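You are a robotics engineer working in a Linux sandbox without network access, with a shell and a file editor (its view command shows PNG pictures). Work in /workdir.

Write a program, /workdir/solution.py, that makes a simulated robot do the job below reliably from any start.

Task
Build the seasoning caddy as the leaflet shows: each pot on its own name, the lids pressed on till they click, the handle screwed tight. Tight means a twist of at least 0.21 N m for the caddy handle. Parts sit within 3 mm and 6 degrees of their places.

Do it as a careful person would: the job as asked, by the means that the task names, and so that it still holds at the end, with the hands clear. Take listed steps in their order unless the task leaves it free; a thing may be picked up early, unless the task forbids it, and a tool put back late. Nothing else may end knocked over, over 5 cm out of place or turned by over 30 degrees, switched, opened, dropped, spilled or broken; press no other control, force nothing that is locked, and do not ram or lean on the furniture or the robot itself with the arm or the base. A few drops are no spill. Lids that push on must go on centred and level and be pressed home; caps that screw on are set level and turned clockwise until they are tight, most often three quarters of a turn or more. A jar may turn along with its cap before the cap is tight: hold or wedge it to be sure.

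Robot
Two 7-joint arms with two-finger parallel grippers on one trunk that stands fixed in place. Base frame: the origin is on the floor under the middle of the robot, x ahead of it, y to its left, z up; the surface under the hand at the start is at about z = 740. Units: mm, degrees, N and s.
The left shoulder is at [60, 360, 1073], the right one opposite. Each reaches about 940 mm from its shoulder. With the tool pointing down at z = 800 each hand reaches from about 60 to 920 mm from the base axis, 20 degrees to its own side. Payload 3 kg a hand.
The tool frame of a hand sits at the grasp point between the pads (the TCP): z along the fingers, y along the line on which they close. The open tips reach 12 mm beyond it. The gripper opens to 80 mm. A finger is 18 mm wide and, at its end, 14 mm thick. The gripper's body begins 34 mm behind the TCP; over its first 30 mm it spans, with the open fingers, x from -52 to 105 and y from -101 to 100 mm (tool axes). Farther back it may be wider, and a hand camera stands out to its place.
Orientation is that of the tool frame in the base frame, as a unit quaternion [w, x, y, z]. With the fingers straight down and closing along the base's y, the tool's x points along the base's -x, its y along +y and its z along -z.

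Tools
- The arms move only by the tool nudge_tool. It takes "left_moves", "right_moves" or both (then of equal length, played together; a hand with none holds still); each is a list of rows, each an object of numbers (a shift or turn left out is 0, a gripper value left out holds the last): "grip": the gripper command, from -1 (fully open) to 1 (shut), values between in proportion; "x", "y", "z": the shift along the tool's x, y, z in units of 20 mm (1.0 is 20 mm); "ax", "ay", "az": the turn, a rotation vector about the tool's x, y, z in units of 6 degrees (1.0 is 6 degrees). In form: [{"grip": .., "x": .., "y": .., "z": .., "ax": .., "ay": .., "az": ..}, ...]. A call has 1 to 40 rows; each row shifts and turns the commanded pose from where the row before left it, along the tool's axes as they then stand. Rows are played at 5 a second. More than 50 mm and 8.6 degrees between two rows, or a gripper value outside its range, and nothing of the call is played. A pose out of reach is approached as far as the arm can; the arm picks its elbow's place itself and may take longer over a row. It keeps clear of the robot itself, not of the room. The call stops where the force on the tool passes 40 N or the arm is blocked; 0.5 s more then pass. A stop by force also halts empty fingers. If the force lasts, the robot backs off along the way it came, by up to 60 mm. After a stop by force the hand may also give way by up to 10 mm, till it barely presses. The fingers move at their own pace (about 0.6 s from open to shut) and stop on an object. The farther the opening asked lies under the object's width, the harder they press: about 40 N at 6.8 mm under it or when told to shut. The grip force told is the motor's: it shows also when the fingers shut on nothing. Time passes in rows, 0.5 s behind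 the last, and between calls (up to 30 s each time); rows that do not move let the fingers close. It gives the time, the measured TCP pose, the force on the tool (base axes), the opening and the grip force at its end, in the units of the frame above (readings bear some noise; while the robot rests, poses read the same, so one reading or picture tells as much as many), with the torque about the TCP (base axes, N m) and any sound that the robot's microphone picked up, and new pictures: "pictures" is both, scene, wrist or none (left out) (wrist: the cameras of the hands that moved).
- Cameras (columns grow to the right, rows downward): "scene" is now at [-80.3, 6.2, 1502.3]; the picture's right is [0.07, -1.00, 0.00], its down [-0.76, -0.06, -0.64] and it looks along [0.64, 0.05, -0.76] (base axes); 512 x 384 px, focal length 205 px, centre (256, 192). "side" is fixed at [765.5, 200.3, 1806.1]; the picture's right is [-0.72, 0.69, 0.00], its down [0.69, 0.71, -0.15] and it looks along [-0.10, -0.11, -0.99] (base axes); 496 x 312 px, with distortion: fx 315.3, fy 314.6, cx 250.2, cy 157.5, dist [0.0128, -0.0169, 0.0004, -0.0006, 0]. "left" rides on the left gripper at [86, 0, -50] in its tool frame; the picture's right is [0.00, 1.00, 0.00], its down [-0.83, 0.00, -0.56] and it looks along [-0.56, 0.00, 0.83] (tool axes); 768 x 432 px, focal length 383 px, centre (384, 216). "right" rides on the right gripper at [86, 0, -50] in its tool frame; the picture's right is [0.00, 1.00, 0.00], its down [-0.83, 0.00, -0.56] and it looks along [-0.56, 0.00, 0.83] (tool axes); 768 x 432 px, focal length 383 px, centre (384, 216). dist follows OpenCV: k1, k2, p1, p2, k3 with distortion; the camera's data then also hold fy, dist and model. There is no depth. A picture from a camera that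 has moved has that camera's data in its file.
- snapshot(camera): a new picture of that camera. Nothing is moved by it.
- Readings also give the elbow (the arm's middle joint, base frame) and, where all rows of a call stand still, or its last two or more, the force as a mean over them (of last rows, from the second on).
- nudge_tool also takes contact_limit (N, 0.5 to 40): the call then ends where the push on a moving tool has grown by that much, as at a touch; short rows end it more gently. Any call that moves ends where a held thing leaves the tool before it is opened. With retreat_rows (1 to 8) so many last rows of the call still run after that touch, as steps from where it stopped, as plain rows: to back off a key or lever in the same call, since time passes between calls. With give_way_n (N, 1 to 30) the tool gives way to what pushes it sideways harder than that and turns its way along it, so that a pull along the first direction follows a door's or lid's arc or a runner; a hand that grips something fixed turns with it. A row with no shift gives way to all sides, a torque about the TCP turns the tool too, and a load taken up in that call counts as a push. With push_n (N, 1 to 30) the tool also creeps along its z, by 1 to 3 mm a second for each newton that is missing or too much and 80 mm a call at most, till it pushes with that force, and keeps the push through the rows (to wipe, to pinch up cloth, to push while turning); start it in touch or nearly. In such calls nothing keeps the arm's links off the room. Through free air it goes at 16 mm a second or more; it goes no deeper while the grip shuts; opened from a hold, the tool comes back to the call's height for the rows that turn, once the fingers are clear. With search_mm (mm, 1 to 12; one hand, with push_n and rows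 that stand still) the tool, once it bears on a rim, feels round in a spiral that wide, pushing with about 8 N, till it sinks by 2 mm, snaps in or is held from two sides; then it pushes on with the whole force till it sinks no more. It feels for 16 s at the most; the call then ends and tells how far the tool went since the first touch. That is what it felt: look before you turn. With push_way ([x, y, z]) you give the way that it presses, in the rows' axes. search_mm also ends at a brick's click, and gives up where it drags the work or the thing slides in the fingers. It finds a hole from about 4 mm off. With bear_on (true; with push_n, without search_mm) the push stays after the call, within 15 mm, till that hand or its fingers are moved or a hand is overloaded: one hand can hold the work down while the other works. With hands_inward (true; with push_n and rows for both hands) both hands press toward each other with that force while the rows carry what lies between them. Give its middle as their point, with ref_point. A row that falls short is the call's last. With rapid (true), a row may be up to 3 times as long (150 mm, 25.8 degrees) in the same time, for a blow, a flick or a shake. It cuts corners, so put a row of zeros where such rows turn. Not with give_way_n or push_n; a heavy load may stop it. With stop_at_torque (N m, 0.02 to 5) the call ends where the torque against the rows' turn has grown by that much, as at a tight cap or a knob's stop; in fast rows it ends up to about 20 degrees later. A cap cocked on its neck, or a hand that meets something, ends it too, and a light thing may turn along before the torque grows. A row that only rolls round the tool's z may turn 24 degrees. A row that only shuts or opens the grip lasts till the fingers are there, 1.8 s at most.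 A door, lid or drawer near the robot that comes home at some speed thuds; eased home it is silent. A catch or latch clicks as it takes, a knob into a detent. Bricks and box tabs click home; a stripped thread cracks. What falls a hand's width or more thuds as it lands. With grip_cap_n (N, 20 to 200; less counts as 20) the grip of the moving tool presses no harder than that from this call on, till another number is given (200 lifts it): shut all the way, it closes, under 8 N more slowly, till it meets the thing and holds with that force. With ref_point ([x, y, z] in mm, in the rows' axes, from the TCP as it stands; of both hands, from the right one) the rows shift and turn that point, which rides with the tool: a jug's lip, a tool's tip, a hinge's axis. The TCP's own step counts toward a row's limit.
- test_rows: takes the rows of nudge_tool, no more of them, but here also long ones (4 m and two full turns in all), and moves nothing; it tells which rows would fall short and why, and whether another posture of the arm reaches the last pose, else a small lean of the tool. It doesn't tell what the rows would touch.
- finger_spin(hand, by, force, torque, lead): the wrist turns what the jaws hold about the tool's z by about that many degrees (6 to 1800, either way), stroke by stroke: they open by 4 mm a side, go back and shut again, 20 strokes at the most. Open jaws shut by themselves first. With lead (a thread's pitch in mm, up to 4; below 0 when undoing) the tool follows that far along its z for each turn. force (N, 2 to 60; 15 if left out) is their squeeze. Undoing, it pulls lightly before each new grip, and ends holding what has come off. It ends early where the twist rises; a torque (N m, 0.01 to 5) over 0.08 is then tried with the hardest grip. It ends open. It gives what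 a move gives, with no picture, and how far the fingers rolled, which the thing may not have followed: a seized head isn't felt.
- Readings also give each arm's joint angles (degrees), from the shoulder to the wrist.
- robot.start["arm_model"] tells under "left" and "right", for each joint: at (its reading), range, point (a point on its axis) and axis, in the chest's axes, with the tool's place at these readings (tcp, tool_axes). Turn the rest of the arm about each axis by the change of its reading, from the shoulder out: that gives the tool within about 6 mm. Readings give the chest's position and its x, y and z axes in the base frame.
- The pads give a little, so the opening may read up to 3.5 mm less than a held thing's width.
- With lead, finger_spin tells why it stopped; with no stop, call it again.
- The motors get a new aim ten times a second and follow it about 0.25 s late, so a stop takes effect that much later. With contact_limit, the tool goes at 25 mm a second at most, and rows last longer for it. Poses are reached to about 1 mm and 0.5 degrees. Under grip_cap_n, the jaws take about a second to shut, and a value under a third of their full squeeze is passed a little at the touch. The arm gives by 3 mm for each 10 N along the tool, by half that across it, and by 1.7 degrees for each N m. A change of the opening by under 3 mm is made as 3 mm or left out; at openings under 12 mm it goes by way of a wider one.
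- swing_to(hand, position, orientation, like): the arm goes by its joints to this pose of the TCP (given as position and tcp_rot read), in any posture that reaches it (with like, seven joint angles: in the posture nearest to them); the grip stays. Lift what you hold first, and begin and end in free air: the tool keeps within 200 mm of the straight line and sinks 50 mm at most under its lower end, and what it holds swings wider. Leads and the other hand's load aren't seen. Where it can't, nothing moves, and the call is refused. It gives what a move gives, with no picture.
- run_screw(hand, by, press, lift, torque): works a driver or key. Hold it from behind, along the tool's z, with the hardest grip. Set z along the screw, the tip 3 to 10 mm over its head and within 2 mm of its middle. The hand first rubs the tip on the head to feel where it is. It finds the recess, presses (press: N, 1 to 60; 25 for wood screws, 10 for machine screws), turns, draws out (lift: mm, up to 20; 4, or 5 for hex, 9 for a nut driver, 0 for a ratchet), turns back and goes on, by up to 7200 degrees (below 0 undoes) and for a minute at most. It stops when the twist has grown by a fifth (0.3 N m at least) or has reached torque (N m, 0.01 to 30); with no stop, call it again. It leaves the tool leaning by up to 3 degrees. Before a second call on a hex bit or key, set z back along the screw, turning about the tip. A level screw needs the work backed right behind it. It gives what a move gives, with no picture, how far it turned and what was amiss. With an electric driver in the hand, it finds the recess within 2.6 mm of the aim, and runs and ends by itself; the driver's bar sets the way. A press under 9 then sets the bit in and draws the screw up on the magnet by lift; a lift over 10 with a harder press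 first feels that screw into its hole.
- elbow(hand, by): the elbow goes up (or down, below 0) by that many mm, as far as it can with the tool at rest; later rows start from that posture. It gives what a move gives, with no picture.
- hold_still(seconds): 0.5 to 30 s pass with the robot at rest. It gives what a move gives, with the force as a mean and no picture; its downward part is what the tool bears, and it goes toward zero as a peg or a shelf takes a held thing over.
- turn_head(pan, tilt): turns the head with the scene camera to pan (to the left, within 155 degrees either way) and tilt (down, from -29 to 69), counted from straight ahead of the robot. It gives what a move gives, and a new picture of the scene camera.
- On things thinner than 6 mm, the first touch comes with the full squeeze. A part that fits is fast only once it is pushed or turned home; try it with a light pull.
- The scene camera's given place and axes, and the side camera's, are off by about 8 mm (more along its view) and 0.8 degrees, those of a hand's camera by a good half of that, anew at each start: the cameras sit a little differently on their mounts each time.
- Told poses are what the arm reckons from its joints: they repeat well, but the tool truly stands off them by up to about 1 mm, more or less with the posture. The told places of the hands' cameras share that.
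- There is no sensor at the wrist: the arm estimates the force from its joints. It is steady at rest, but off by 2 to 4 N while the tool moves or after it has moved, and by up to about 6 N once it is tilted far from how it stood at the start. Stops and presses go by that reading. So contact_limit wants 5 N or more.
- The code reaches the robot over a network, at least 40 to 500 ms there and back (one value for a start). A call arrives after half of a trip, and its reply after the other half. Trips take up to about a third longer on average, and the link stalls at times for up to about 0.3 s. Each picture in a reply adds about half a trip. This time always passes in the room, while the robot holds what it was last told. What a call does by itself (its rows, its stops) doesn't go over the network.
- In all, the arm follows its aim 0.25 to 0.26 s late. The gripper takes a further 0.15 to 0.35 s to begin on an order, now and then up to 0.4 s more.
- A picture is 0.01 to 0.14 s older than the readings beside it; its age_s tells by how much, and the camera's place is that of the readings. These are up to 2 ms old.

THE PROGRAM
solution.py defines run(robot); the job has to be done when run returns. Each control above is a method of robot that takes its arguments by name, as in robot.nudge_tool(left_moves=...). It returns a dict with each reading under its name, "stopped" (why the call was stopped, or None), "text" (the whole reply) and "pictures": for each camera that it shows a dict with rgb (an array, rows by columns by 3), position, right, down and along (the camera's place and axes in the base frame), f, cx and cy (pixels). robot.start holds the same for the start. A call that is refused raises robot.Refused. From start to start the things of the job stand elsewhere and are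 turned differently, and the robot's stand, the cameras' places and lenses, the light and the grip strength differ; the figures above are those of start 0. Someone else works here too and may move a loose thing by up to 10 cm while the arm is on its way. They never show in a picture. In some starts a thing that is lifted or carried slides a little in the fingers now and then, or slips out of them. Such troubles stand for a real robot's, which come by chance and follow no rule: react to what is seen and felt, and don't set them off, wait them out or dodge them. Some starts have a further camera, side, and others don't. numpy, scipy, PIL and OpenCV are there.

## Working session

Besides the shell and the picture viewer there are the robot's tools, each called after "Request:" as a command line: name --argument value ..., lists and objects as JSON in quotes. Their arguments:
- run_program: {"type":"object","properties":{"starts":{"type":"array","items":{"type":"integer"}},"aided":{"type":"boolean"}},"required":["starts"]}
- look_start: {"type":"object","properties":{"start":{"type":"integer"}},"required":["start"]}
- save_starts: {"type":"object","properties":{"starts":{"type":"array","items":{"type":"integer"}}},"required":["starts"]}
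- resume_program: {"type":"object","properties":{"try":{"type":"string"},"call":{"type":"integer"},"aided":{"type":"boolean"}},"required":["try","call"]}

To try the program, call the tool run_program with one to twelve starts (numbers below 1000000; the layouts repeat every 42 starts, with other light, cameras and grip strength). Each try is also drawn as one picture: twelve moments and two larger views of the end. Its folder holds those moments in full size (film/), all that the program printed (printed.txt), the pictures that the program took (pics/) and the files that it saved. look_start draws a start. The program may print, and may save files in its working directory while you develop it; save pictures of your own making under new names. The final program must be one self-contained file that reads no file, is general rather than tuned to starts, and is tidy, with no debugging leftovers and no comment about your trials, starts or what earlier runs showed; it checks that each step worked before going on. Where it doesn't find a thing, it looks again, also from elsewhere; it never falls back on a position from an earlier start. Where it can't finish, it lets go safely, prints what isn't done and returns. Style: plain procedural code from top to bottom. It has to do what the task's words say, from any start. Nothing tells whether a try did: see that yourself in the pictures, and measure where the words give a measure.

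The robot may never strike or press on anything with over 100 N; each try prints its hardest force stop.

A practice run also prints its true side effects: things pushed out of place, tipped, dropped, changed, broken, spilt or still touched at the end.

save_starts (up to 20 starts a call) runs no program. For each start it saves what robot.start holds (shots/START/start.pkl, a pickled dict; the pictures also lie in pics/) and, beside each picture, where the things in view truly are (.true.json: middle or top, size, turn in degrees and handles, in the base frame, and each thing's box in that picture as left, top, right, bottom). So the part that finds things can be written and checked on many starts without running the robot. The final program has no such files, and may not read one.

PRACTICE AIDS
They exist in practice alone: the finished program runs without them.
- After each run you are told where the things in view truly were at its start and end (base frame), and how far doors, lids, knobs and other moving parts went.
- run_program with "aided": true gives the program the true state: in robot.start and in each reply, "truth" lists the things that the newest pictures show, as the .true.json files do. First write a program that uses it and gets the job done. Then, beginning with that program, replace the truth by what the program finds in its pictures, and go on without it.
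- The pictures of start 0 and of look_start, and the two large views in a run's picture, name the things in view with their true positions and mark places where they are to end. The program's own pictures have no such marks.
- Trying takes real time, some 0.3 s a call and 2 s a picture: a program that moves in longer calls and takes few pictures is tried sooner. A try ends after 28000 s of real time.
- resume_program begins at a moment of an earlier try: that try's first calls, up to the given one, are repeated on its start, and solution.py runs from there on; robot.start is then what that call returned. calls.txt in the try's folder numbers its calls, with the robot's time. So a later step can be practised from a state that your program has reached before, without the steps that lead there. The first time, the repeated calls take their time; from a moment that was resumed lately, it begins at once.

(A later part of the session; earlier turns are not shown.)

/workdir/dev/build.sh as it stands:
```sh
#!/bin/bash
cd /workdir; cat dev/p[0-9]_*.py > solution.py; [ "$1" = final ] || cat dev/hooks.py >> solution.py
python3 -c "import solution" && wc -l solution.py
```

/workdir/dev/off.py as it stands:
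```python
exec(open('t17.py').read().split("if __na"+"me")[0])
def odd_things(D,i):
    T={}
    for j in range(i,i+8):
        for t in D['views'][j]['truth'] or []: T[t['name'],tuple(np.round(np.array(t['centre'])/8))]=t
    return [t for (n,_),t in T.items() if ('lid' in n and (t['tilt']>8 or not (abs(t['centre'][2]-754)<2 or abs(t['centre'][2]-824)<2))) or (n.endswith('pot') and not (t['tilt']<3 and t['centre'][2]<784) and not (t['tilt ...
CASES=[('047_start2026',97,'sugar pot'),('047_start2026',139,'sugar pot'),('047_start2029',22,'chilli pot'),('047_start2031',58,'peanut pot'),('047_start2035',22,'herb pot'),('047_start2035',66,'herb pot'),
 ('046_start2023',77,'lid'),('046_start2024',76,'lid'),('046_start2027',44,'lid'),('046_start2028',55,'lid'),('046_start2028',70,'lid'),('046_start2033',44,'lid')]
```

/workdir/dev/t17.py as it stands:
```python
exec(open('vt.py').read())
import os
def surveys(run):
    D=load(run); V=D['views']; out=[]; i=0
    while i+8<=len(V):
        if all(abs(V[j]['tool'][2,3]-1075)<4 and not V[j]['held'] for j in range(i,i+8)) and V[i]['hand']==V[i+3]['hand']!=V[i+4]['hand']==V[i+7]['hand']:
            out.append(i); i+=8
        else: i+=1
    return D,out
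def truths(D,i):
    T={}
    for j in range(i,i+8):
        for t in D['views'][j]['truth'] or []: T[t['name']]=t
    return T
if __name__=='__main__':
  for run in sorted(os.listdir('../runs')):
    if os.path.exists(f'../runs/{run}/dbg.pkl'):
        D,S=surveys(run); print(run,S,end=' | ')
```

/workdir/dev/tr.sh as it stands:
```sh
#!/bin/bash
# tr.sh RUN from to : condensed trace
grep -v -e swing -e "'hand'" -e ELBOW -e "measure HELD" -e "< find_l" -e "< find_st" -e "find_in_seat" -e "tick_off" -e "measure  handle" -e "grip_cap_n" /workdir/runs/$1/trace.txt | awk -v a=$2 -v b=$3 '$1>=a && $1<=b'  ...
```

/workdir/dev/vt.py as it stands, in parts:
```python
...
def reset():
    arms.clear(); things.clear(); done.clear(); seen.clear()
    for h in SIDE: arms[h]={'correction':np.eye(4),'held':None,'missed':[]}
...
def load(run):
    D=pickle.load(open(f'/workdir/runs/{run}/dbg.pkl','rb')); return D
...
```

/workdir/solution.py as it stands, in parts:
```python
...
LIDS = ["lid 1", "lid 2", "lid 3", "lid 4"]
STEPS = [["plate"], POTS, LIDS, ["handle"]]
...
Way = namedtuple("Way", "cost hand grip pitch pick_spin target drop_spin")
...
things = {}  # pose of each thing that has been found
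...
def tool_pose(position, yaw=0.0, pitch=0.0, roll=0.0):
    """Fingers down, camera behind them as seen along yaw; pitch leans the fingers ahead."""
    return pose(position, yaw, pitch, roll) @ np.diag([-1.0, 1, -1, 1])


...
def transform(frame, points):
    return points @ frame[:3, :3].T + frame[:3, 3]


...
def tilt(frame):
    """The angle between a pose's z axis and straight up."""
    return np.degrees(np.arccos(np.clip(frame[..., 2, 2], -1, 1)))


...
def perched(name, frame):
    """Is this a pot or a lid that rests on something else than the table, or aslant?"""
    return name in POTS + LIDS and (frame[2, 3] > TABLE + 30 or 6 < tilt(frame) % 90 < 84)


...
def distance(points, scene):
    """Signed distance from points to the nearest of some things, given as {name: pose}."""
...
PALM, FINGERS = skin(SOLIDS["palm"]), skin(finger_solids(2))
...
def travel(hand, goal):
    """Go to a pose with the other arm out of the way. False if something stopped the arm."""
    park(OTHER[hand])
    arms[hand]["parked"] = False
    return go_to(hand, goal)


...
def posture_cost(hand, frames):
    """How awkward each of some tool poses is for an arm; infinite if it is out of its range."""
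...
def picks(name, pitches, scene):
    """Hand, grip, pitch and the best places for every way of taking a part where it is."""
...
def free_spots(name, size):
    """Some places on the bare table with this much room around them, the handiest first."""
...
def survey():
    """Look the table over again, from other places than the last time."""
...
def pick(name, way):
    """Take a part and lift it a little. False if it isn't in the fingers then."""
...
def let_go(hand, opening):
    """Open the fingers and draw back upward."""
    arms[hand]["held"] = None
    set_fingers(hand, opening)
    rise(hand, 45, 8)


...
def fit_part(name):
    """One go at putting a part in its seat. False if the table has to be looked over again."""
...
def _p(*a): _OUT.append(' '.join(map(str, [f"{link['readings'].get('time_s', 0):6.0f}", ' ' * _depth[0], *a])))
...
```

Request:
run_program --starts '[2042,2043,2044,2045]' --aided true

```text
start 2042: the program ran to its end; ended at 231 s after 108 calls; force stops 0; side effects: none; picture: runs/049_start2042/film.png
truly, at the start (base frame, mm): caddy base middle [753.0, -37.0, 766.0], turned -58.0 degrees; caddy well plate middle [636.0, -263.0, 755.0], turned -176.0 degrees; chilli seasoning pot middle [901.0, 271.0, 775.0], turned -57.0 degrees; sugar seasoning pot middle [802.0, 341.0, 775.0], turned 50.0 degrees; peanut seasoning pot middle [536.0, 268.0, 775.0], turned 124.0 degrees; herb seasoning pot middle [750.0, 136.0, 775.0], turned 141.0 degrees; seasoning pot lid middle [531.0, 26.0, 754.0], turned 73.0 degrees; seasoning pot lid middle [601.0, 145.0, 754.0], turned -120.0 degrees; seasoning pot lid middle [815.0, -248.0, 754.0], turned 43.0 degrees; seasoning pot lid middle [580.0, -75.0, 754.0],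 turned 85.0 degrees; caddy handle middle [874.0, -379.0, 754.0], turned -44.0 degrees; wooden plate rest middle [680.0, -270.0, 747.0], turned -90.0 degrees; wooden peg stand middle [670.0, -405.0, 751.0], turned -90.0 degrees
truly, at the end (base frame, mm): caddy base middle [753.0, -37.0, 766.0], turned -58.0 degrees; caddy well plate middle [636.0, -263.0, 755.0], turned -176.0 degrees; chilli seasoning pot middle [901.0, 271.0, 775.0], turned -57.0 degrees; sugar seasoning pot middle [802.0, 341.0, 775.0], turned 50.0 degrees; peanut seasoning pot middle [536.0, 268.0, 775.0], turned 124.0 degrees; herb seasoning pot middle [750.0, 136.0, 775.0], turned 141.0 degrees; seasoning pot lid middle [531.0, 26.0, 754.0], turned 73.0 degrees; seasoning pot lid middle [601.0, 145.0, 754.0], turned -120.0 degrees; seasoning pot lid middle [815.0, -248.0, 754.0], turned 43.0 degrees; seasoning pot lid middle [580.0, -75.0, 754.0], turned 85.0 degrees; caddy handle middle [874.0, -379.0, 754.0], turned -44.0 degrees; wooden peg stand middle [670.0, -405.0, 751.0], turned -90.0 degrees
Not done: plate, herb pot, peanut pot, chilli pot, sugar pot, lid 1, lid 2, lid 3, lid 4, handle
cpu 85 views 40 time 231.3 done 0 elbow 282 surveys 4

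start 2043: the program ran to its end; ended at 247 s after 107 calls; force stops 0; side effects: none; picture: runs/049_start2043/film.png
truly, at the start (base frame, mm): caddy base middle [720.0, 80.0, 766.0], turned -90.0 degrees; caddy well plate middle [634.0, -123.0, 754.0], turned 103.0 degrees; chilli seasoning pot middle [783.0, 312.0, 775.0], turned -53.0 degrees; sugar seasoning pot middle [833.0, 216.0, 775.0], turned -171.0 degrees; peanut seasoning pot middle [687.0, 266.0, 775.0], turned -99.0 degrees; herb seasoning pot middle [695.0, 439.0, 775.0], turned 130.0 degrees; seasoning pot lid middle [563.0, 208.0, 754.0], turned -119.0 degrees; seasoning pot lid middle [542.0, 329.0, 754.0], turned -6.0 degrees; seasoning pot lid middle [814.0, -150.0, 754.0], turned -56.0 degrees; seasoning pot lid middle [907.0, -215.0, 754.0], turned -17.0 degrees; caddy handle middle [612.0, -345.0, 754.0], turned 176.0 degrees; wooden plate rest middle [678.0, -171.0, 747.0], turned -93.0 degrees; wooden peg stand middle [682.0, -311.0, 751.0], turned -84.0 degrees
truly, at the end (base frame, mm): caddy base middle [720.0, 80.0, 766.0], turned -90.0 degrees; caddy well plate middle [634.0, -123.0, 754.0], turned 103.0 degrees; chilli seasoning pot middle [783.0, 312.0, 775.0], turned -53.0 degrees; sugar seasoning pot middle [833.0, 216.0, 775.0], turned -171.0 degrees; peanut seasoning pot middle [687.0, 266.0, 775.0], turned -99.0 degrees; herb seasoning pot middle [695.0, 439.0, 775.0], turned 130.0 degrees; seasoning pot lid middle [563.0, 208.0, 754.0], turned -119.0 degrees; seasoning pot lid middle [542.0, 329.0, 754.0], turned -6.0 degrees; seasoning pot lid middle [814.0, -150.0, 754.0], turned -56.0 degrees; seasoning pot lid middle [907.0, -215.0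, 754.0], turned -17.0 degrees; caddy handle middle [612.0, -345.0, 754.0], turned 176.0 degrees; wooden peg stand middle [682.0, -311.0, 751.0], turned -84.0 degrees
Not done: plate, herb pot, peanut pot, chilli pot, sugar pot, lid 1, lid 2, lid 3, lid 4, handle
cpu 86 views 40 time 247.1 done 0 elbow 185 surveys 4

start 2044: the program ran to its end; ended at 205 s after 104 calls; force stops 0; side effects: none; picture: runs/049_start2044/film.png
truly, at the start (base frame, mm): caddy base middle [729.0, 59.0, 766.0], turned 96.0 degrees; caddy well plate middle [469.0, -145.0, 741.0], turned 70.0 degrees; chilli seasoning pot middle [617.0, 232.0, 775.0], turned 155.0 degrees; sugar seasoning pot middle [834.0, -123.0, 775.0], turned -176.0 degrees; peanut seasoning pot middle [771.0, 230.0, 775.0], turned -49.0 degrees; herb seasoning pot middle [477.0, 51.0, 775.0], turned -122.0 degrees; seasoning pot lid middle [568.0, 52.0, 754.0], turned -34.0 degrees; seasoning pot lid middle [546.0, 344.0, 754.0], turned -169.0 degrees; seasoning pot lid middle [939.0, -318.0, 754.0], turned -74.0 degrees; seasoning pot lid middle [812.0, -260.0, 754.0], turned 139.0 degrees; caddy handle middle [594.0, -431.0, 754.0], turned -88.0 degrees; wooden peg stand middle [637.0, -385.0, 751.0], turned -114.0 degrees; wooden plate rest middle [680.0, -220.0, 747.0], turned -90.0 degrees
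truly, at the end (base frame, mm): caddy base middle [729.0, 59.0, 766.0], turned 96.0 degrees; caddy well plate middle [469.0, -145.0, 741.0], turned 70.0 degrees; chilli seasoning pot middle [617.0, 232.0, 775.0], turned 155.0 degrees; sugar seasoning pot middle [834.0, -123.0, 775.0], turned -176.0 degrees; peanut seasoning pot middle [771.0, 230.0, 775.0], turned -49.0 degrees; herb seasoning pot middle [477.0, 51.0, 775.0], turned -122.0 degrees; seasoning pot lid middle [568.0, 52.0, 754.0], turned -34.0 degrees; seasoning pot lid middle [546.0, 344.0, 754.0], turned -169.0 degrees; seasoning pot lid middle [939.0, -318.0, 754.0], turned -74.0 degrees; seasoning pot lid middle [812.0, -260.0, 754.0], turned 139.0 degrees; caddy handle middle [594.0, -431.0, 754.0], turned -88.0 degrees; wooden peg stand middle [637.0, -385.0, 751.0], turned -114.0 degrees
Not done: plate, herb pot, peanut pot, chilli pot, sugar pot, lid 1, lid 2, lid 3, lid 4, handle
cpu 83 views 40 time 204.5 done 0 elbow 240 surveys 4

start 2045: the program ran to its end; ended at 226 s after 104 calls; force stops 0; side effects: none; picture: runs/049_start2045/film.png
truly, at the start (base frame, mm): caddy base middle [478.0, 33.0, 766.0], turned 90.0 degrees; caddy well plate middle [587.0, -284.0, 755.0], turned -86.0 degrees; chilli seasoning pot middle [766.0, -95.0, 775.0], turned 71.0 degrees; sugar seasoning pot middle [699.0, 236.0, 775.0], turned -110.0 degrees; peanut seasoning pot middle [445.0, -139.0, 775.0], turned -123.0 degrees; herb seasoning pot middle [660.0, -40.0, 775.0], turned 147.0 degrees; seasoning pot lid middle [692.0, 351.0, 754.0], turned -75.0 degrees; seasoning pot lid middle [682.0, 96.0, 754.0], turned -32.0 degrees; seasoning pot lid middle [728.0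, -199.0, 754.0], turned -66.0 degrees; seasoning pot lid middle [594.0, -128.0, 754.0], turned -75.0 degrees; caddy handle middle [459.0, -257.0, 762.0], turned -171.0 degrees; wooden plate rest middle [587.0, -284.0, 747.0], turned -86.0 degrees; wooden peg stand middle [620.0, -455.0, 751.0], turned -90.0 degrees
truly, at the end (base frame, mm): caddy base middle [478.0, 33.0, 766.0], turned 90.0 degrees; caddy well plate middle [587.0, -284.0, 755.0], turned -86.0 degrees; chilli seasoning pot middle [766.0, -95.0, 775.0], turned 71.0 degrees; sugar seasoning pot middle [699.0, 236.0, 775.0], turned -110.0 degrees; peanut seasoning pot middle [445.0, -139.0, 775.0], turned -123.0 degrees; herb seasoning pot middle [660.0, -40.0, 775.0], turned 147.0 degrees; seasoning pot lid middle [692.0, 351.0, 754.0], turned -75.0 degrees; seasoning pot lid middle [682.0, 96.0, 754.0], turned -32.0 degrees; seasoning pot lid middle [728.0, -199.0, 754.0], turned -66.0 degrees; seasoning pot lid middle [594.0, -128.0, 754.0], turned -75.0 degrees; caddy handle middle [459.0, -257.0, 762.0], turned -171.0 degrees; wooden plate rest middle [587.0, -284.0, 747.0], turned -86.0 degrees; wooden peg stand middle [620.0, -455.0, 751.0], turned -90.0 degrees
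Not done: plate, herb pot, peanut pot, chilli pot, sugar pot, lid 1, lid 2, lid 3, lid 4, handle
cpu 84 views 40 time 225.7 done 0 elbow 337 surveys 4
```

```bash
cd /workdir/dev; cat > x12.py <<'E'

# ---- practice only: turn lids over on the table and recover them
_rng = np.random.default_rng()
STEPS[:] = [LIDS]
def _flipway(name):
    for hand, grip, pitch, places in picks(name, [53], things):
        spots = free_spots(name, 60); C = []
        for i in _rng.permutation(len(spots)):
            G = np.array([tool_pose(spots[i][:3, 3] + (0, 0, 125), yaw, -np.sign(pitch) * 72) for yaw in _rng.uniform(0, 360, 16)])
            for g, c in zip(G, posture_cost(hand, G)):
                if c < 130 and distance(transform(g, PALM), things).min() > 15:
                    return Way(0, hand, grip, pitch, places[0].spin, g, 0)
def assemble():
    for k in range(3):
        for name in _rng.permutation(LIDS).tolist():
            w = _flipway(name)
            if w: break
        if not w: print('no flip'); return
        if not pick(name, w): survey(); continue
        travel(w.hand, w.target); let_go(w.hand, 50); _p('DROP', name)
        survey()
        for go in range(3):
            odd = [n for n in LIDS if n in things and perched(n, things[n])]
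            _T.setdefault('tw', []).append(f"[{k} found {sum(n in things for n in LIDS)} odd {[round(tilt(things[n])) for n in odd]}]")
            if not odd or go == 2: break
            fit_part(odd[0]); survey()
        if not all(n in things and not perched(n, things[n]) for n in LIDS): return
E
cat > t36.py <<'E'
exec(open('off.py').read())
reset(); D=load('049_start2043'); use(D,range(24,32)); things.update(D['views'][33]['things'])
exec(open('x12.py').read())
for n in LIDS:
    w=_flipway(n); print(n,w and (w.hand,w.pitch,w.target[:3,3]))
E
python3 t36.py; ./build.sh; cat x12.py >> ../solution.py
```

```text
lid 1 ('left', -53, array([540., 480., 865.]))
lid 2 ('left', -53, array([460., 120., 865.]))
lid 3 ('right', -53, array([ 440., -120.,  865.]))
lid 4 ('right', -53, array([460.,  20., 865.]))
1775 solution.py
```

Request:
run_program --starts '[2042,2043,2044,2045]' --aided true

```text
start 2042: the program ran to its end; ended at 635 s after 273 calls; force stops 0; side effects: none; picture: runs/050_start2042/film.png
truly, at the start (base frame, mm): caddy base middle [753.0, -37.0, 766.0], turned -58.0 degrees; caddy well plate middle [636.0, -263.0, 755.0], turned -176.0 degrees; chilli seasoning pot middle [901.0, 271.0, 775.0], turned -57.0 degrees; sugar seasoning pot middle [802.0, 341.0, 775.0], turned 50.0 degrees; peanut seasoning pot middle [536.0, 268.0, 775.0], turned 124.0 degrees; herb seasoning pot middle [750.0, 136.0, 775.0], turned 141.0 degrees; seasoning pot lid middle [531.0, 26.0, 754.0], turned 73.0 degrees; seasoning pot lid middle [601.0, 145.0, 754.0], turned -120.0 degrees; seasoning pot lid middle [815.0, -248.0, 754.0], turned 43.0 degrees; seasoning pot lid middle [580.0, -75.0, 754.0], turned 85.0 degrees; caddy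 handle middle [874.0, -379.0, 754.0], turned -44.0 degrees; wooden plate rest middle [680.0, -270.0, 747.0], turned -90.0 degrees; wooden peg stand middle [670.0, -405.0, 751.0], turned -90.0 degrees
truly, at the end (base frame, mm): 
Not done: plate, herb pot, peanut pot, chilli pot, sugar pot, lid 1, lid 2, lid 3, lid 4, handle
cpu 289 views 76 time 635.3 done 0 elbow 283 surveys 5 133 thud 272 thud 534 slip lid 1 [ 581.  -75. 1000.] 534 thud [0 found 4 odd []] [1 found 4 odd [136]] [1 found 4 odd []] [2 found 4 odd []]

start 2043: the program ran to its end; ended at 513 s after 233 calls; force stops 0; side effects: none; picture: runs/050_start2043/film.png
truly, at the start (base frame, mm): caddy base middle [720.0, 80.0, 766.0], turned -90.0 degrees; caddy well plate middle [634.0, -123.0, 754.0], turned 103.0 degrees; chilli seasoning pot middle [783.0, 312.0, 775.0], turned -53.0 degrees; sugar seasoning pot middle [833.0, 216.0, 775.0], turned -171.0 degrees; peanut seasoning pot middle [687.0, 266.0, 775.0], turned -99.0 degrees; herb seasoning pot middle [695.0, 439.0, 775.0], turned 130.0 degrees; seasoning pot lid middle [563.0, 208.0, 754.0], turned -119.0 degrees; seasoning pot lid middle [542.0, 329.0, 754.0], turned -6.0 degrees; seasoning pot lid middle [814.0, -150.0, 754.0], turned -56.0 degrees; seasoning pot lid middle [907.0, -215.0, 754.0], turned -17.0 degrees; caddy handle middle [612.0, -345.0, 754.0], turned 176.0 degrees; wooden plate rest middle [678.0, -171.0, 747.0], turned -93.0 degrees; wooden peg stand middle [682.0, -311.0, 751.0], turned -84.0 degrees
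truly, at the end (base frame, mm): caddy base middle [720.0, 80.0, 766.0], turned -90.0 degrees; caddy well plate middle [634.0, -123.0, 754.0], turned 103.0 degrees; chilli seasoning pot middle [783.0, 312.0, 775.0], turned -53.0 degrees; sugar seasoning pot middle [833.0, 216.0, 775.0], turned -171.0 degrees; peanut seasoning pot middle [687.0, 266.0, 775.0], turned -99.0 degrees; herb seasoning pot middle [695.0, 439.0, 775.0], turned 130.0 degrees; seasoning pot lid middle [563.0, 208.0, 754.0], turned -119.0 degrees; seasoning pot lid middle [451.0, 67.0, 754.0], turned 164.0 degrees; seasoning pot lid middle [814.0, -150.0, 754.0], turned -56.0 degrees; seasoning pot lid middle [468.0, -54.0, 754.0], turned 16.0 degrees; caddy handle middle [612.0, -345.0, 754.0], turned 176.0 degrees; wooden peg stand middle [682.0, -311.0, 751.0], turned -84.0 degrees
Not done: plate, herb pot, peanut pot, chilli pot, sugar pot, lid 1, lid 2, lid 3, lid 4, handle
cpu 145 views 61 time 513.2 done 0 elbow 172 surveys 5 138 thud 224 thud 464 thud [0 found 4 odd []] [1 found 4 odd [139]] [1 found 4 odd []] [2 found 4 odd []]

start 2044: the program ran to its end; ended at 458 s after 224 calls; force stops 0; side effects: none; picture: runs/050_start2044/film.png
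truly, at the start (base frame, mm): caddy base middle [729.0, 59.0, 766.0], turned 96.0 degrees; caddy well plate middle [469.0, -145.0, 741.0], turned 70.0 degrees; chilli seasoning pot middle [617.0, 232.0, 775.0], turned 155.0 degrees; sugar seasoning pot middle [834.0, -123.0, 775.0], turned -176.0 degrees; peanut seasoning pot middle [771.0, 230.0, 775.0], turned -49.0 degrees; herb seasoning pot middle [477.0, 51.0, 775.0], turned -122.0 degrees; seasoning pot lid middle [568.0, 52.0, 754.0], turned -34.0 degrees; seasoning pot lid middle [546.0, 344.0, 754.0], turned -169.0 degrees; seasoning pot lid middle [939.0, -318.0, 754.0], turned -74.0 degrees; seasoning pot lid middle [812.0, -260.0, 754.0], turned 139.0 degrees; caddy handle middle [594.0, -431.0, 754.0], turned -88.0 degrees; wooden peg stand middle [637.0, -385.0, 751.0], turned -114.0 degrees; wooden plate rest middle [680.0, -220.0, 747.0], turned -90.0 degrees
truly, at the end (base frame, mm): caddy base middle [729.0, 59.0, 766.0], turned 96.0 degrees; caddy well plate middle [469.0, -145.0, 741.0], turned 70.0 degrees; chilli seasoning pot middle [617.0, 232.0, 775.0], turned 155.0 degrees; sugar seasoning pot middle [834.0, -123.0, 775.0], turned -176.0 degrees; peanut seasoning pot middle [771.0, 230.0, 775.0], turned -49.0 degrees; herb seasoning pot middle [477.0, 51.0, 775.0], turned -122.0 degrees; seasoning pot lid middle [553.0, 155.0, 754.0], turned 90.0 degrees; seasoning pot lid middle [552.0, 341.0, 754.0], turned -169.0 degrees; seasoning pot lid middle [389.0, -364.0, 754.0], turned -44.0 degrees; seasoning pot lid middle [812.0, -260.0, 754.0], turned 139.0 degrees; caddy handle middle [594.0, -431.0, 754.0], turned -88.0 degrees; wooden peg stand middle [637.0, -385.0, 751.0],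 turned -114.0 degrees
Not done: plate, herb pot, peanut pot, chilli pot, sugar pot, lid 1, lid 2, lid 3, lid 4, handle
cpu 153 views 61 time 457.6 done 0 elbow 239 surveys 5 124 thud 205 slip lid 4 [481. 220. 865.] 205 thud 412 slip lid 2 [546. 344. 870.] [0 found 4 odd []] [1 found 4 odd [137]] [1 found 4 odd []] [2 found 4 odd []]

start 2045: the program ran to its end; ended at 358 s after 164 calls; force stops 0; side effects: none; picture: runs/050_start2045/film.png
truly, at the start (base frame, mm): caddy base middle [478.0, 33.0, 766.0], turned 90.0 degrees; caddy well plate middle [587.0, -284.0, 755.0], turned -86.0 degrees; chilli seasoning pot middle [766.0, -95.0, 775.0], turned 71.0 degrees; sugar seasoning pot middle [699.0, 236.0, 775.0], turned -110.0 degrees; peanut seasoning pot middle [445.0, -139.0, 775.0], turned -123.0 degrees; herb seasoning pot middle [660.0, -40.0, 775.0], turned 147.0 degrees; seasoning pot lid middle [692.0, 351.0, 754.0], turned -75.0 degrees; seasoning pot lid middle [682.0, 96.0, 754.0], turned -32.0 degrees; seasoning pot lid middle [728.0, -199.0, 754.0], turned -66.0 degrees; seasoning pot lid middle [594.0, -128.0, 754.0], turned -75.0 degrees; caddy handle middle [459.0, -257.0, 762.0], turned -171.0 degrees; wooden plate rest middle [587.0, -284.0, 747.0], turned -86.0 degrees; wooden peg stand middle [620.0, -455.0, 751.0], turned -90.0 degrees
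truly, at the end (base frame, mm): caddy base middle [478.0, 33.0, 766.0], turned 90.0 degrees; caddy well plate middle [587.0, -284.0, 755.0], turned -86.0 degrees; chilli seasoning pot middle [766.0, -95.0, 775.0], turned 71.0 degrees; sugar seasoning pot middle [699.0, 236.0, 775.0], turned -110.0 degrees; peanut seasoning pot middle [445.0, -139.0, 775.0], turned -123.0 degrees; herb seasoning pot middle [660.0, -40.0, 775.0], turned 147.0 degrees; seasoning pot lid middle [613.0, 136.0, 754.0], turned 127.0 degrees; seasoning pot lid middle [553.0, 297.0, 754.0], turned -73.0 degrees; seasoning pot lid middle [728.0, -199.0, 754.0], turned -66.0 degrees; seasoning pot lid middle [799.0, 205.0, 754.0], turned 41.0 degrees; caddy handle middle [459.0, -259.0, 762.0], turned -121.0 degrees; wooden plate rest middle [587.0, -284.0, 747.0], turned -86.0 degrees; wooden peg stand middle [620.0, -455.0, 751.0], turned -90.0 degrees
Not done: plate, herb pot, peanut pot, chilli pot, sugar pot, lid 1, lid 2, lid 3, lid 4, handle
cpu 90 views 46 time 358.1 done 0 elbow 335 surveys 4 134 thud 217 thud [0 found 4 odd []] [1 found 4 odd []] [2 found 4 odd []]
```

View /workdir/runs/050_start2042/film.png

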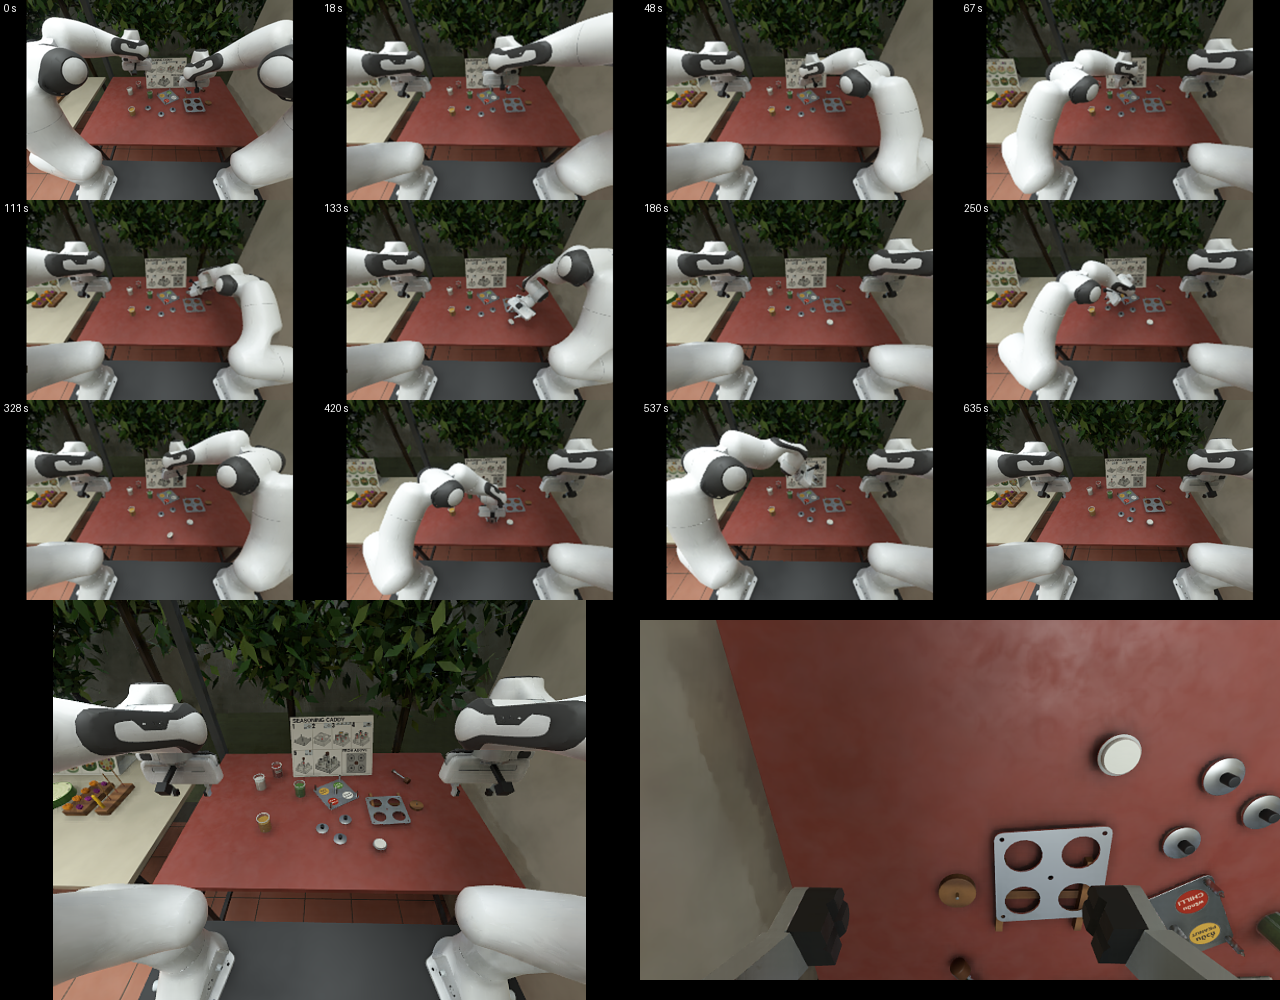

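```bash
cd /workdir; dev/tr.sh 050_start2042 330 540 | grep -v -e "measure  .* pot" -e "measure  plate" -e "measure  base" -e "find_plate" | awk '!/measure  lid/ || /q0.[7-9]|q1.0/' | cut -c1-170 | tail -42
```

```text
   345  > fit_part lid 4
   345   > pass_on lid 4 ((137.04 left (9 54 76 4 0 False) 90 184.90 <[460. -60. 770.] y0.0 t60.0> 180.00) (150.40 left (9 54 76 4 0 False) 90 184.90 <[420.  20. 770.] y9
   345    > pick lid 4 (137.04 left (9 54 76 4 0 False) 90 184.90 <[460. -60. 770.] y0.0 t60.0> 180.00)
   389      measure  lid 4 #46 q0.98 step [ 1.1  1.1 -0.   1.1 -0.2 -2.4] at [330.7 -43.7 754.7] tilt 135.3
   392     < locate left = True
   399       . l 14  {'contact_limit': 7} [331.5 -43.1 771.4] F [-0.7, -1.0, 0.2] M 0.24 gap 76.0 0.0  
   401       . l 9  {'contact_limit': 5} [331.3 -42.7 760.9] F [-0.7, -1.7, 0.9] M 0.26 gap 76.0 0.2  
   403       . l 1 1.0  [331.  -42.6 761.7] F [-0.5, -1.5, -0.2] M 0.21 gap 52.6 42.7  
   405    < pick = True
   405    > set_down left ((<[460. -60. 770.] y0.0 t60.0> 180.00) (<[420.  20. 770.] y90.0 t60.0> 180.00) (<[540. 140. 770.] y0.0 t60.0> 180.00) (<[335.9 -35.4 764.7] y63
   420       . l 14  {'contact_limit': 6} [455.9 -60.6 766.2] F [-0.7, -0.7, 2.0] M -0.03 gap 52.6 42.6 touch 
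   423       . l 1 -0.44999999999999996  [454.8 -60.5 767. ] F [0.0, -0.6, -0.2] M 0.0 gap 58.5 0.1  
   424       . l 1 -0.75  [454.8 -60.5 766.9] F [0.1, -0.3, -0.3] M 0.02 gap 70.6 0.1  
   426    < set_down = True
   426   < pass_on = True
   426  < fit_part = False
   426  > survey
   427     . l 1 -1.0  [454.9 -59.9 811.8] F [0.1, -1.1, 0.5] M 0.08 gap 79.9 0.1  
   443     . r 1 -1.0  [ 399.8 -400.1 1074.9] F [-0.8, 0.0, -0.7] M -0.14 gap 79.6 0.1  
   453   measure  lid 1 #48 q1.00 step [ 0.9  0.1 -0.2 -0.  -0.  -0. ] at [580.9 -74.9 753.8] tilt 0.0
   453   measure  lid 2 #48 q1.00 step [ 0.5  0.6 -0.4  0.  -0.   0. ] at [478.  -46.9 753.6] tilt 0.0
   453   measure  lid 3 #48 q1.00 step [-0.9 -1.1 -0.2  0.  -0.   0. ] at [531.6  26.4 753.8] tilt 0.0
   486   > find_lost_part lid 4
   486    < find_fallen lid 4 = ((0.62 <[873.2  -9.1 767.8] y-168.0 t70.0>) (0.59 <[ 853.3 -137.2  811.4] y-144.0 t80.0>) (0.59 <[ 858.7 -107.1  818.9] y132.0 t80.0>) (0.
   486    measure  lid 4 #48 q0.96 step [ -1.3   1.   -4.4  -2.6 -44.2   1.9] at [ 443.6 -198.7  753.7] tilt 178.0
   486    measure  lid 4 #48 q0.96 step [  1.5   0.1  -1.9  -1.5 -44.7   1.4] at [ 443.5 -198.7  753.7] tilt 178.1
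   486    measure  lid 4 #48 q0.96 step [ -2.8  -0.9  -5.9  -3.1 -43.3   2.2] at [ 443.6 -198.7  753.7] tilt 177.9
   486    measure  lid 4 #48 q0.75 step [  5.5   0.5  -2.1  -6.  -24.1   2.3] at [ 443.5 -197.4  757.4] tilt 160.5
   486    measure  lid 4 #48 q0.96 step [ -2.5  -0.5  -5.5  -2.5 -41.5   1.3] at [ 443.5 -198.6  753.7] tilt 177.7
   486  < survey = None
   486  > pick lid 1 (0 left (25 15 38 0 0 False) -53 80.14 <[620. 180. 865.] y28.4 t108.0> 0)
   518    measure  lid 1 #61 q1.00 step [ 0.1 -1.  -0.8 -0.   0.  -0. ] at [581.9 -75.  753. ] tilt 0.0
   518   < locate left = True
   524     . l 14  {'contact_limit': 7} [582.3 -75.7 775.3] F [1.3, -0.9, 1.1] M -0.35 gap 38.3 0.1  
   527     . l 9  {'contact_limit': 5} [581.8 -76.  765.4] F [0.8, -0.2, 3.2] M -0.37 gap 38.3 0.3  
   528     . l 1 1.0  [582.1 -76.1 766.9] F [-1.0, -0.3, 6.0] M -0.27 gap 14.6 43.1  
   530  < pick = True
   534    . l 9   [ 581.1  -75.4 1000.1] F [0.9, -0.3, -1.6] M -0.3 gap 0.0 29.8 stopped in row 9 (left hand): the held thing left the tool; the commanded pose is now the
   535    . l 1 -0.25  [ 581.2  -75.5 1000.2] F [0.7, -0.7, -1.7] M -0.29 gap 50.2 0.1  
   537  DROP lid 1
   537  > survey
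   538     . l 1 -1.0  [ 581.2  -75.3 1044.9] F [1.4, 0.0, -1.5] M -0.27 gap 79.9 0.1  
```

```bash
cd /workdir; ls; ls dev; wc -l dev/p[1-4]_*.py; awk 'length>100' dev/p[1-4]_*.py
```

```text
dev
pics
runs
shots
solution.py
start0
bak7
bak8
build.sh
c1.py
c2.py
cal36.npy
data.py
e1.py
e10.py
e11.py
e12.py
e2.py
e3.py
e4.py
e5.py
e50.py
e51.py
e52.py
e53.py
e54.py
e6.py
e60.py
e61.py
e62.py
e63.py
e64.py
e65.py
e7.py
e8.py
e9.py
e_a.py
ed.py
final_v1.py
g1.py
g2.py
g3.py
hooks.py
leaf.pkl
lib0.py
m.png
m1.png
ml.py
mont.py
mp.py
o1.txt
o2.txt
off.py
old_p3.txt
old_p4.txt
ov.py
ov2.py
p1_vision.py
p2_find.py
p3_motion.py
p4_steps.py
plan.py
pr.py
sl.py
slides.py
t1.py
t10.py
t11.py
t12.py
t13.py
t14.py
t15.py
t16.py
t17.py
t18.py
t19.py
t2.py
t20.py
t21.py
t22.py
t23.py
t24.py
t25.py
t26.pkl
t26.py
t27.py
t28.py
t29.py
t3.py
t30.py
t31.py
t32.py
t33.py
t34.py
t35.py
t36.py
t4.py
t5.py
t6.py
t7.py
t8.py
t9.py
tr.sh
v0.py
vt.py
x1.py
x10.py
x11.py
x12.py
x2.py
x3.py
x4.py
x5.py
x6.py
x7.py
x8.py
x9.py
  403 dev/p1_vision.py
  266 dev/p2_find.py
  393 dev/p3_motion.py
  633 dev/p4_steps.py
 1695 total
```

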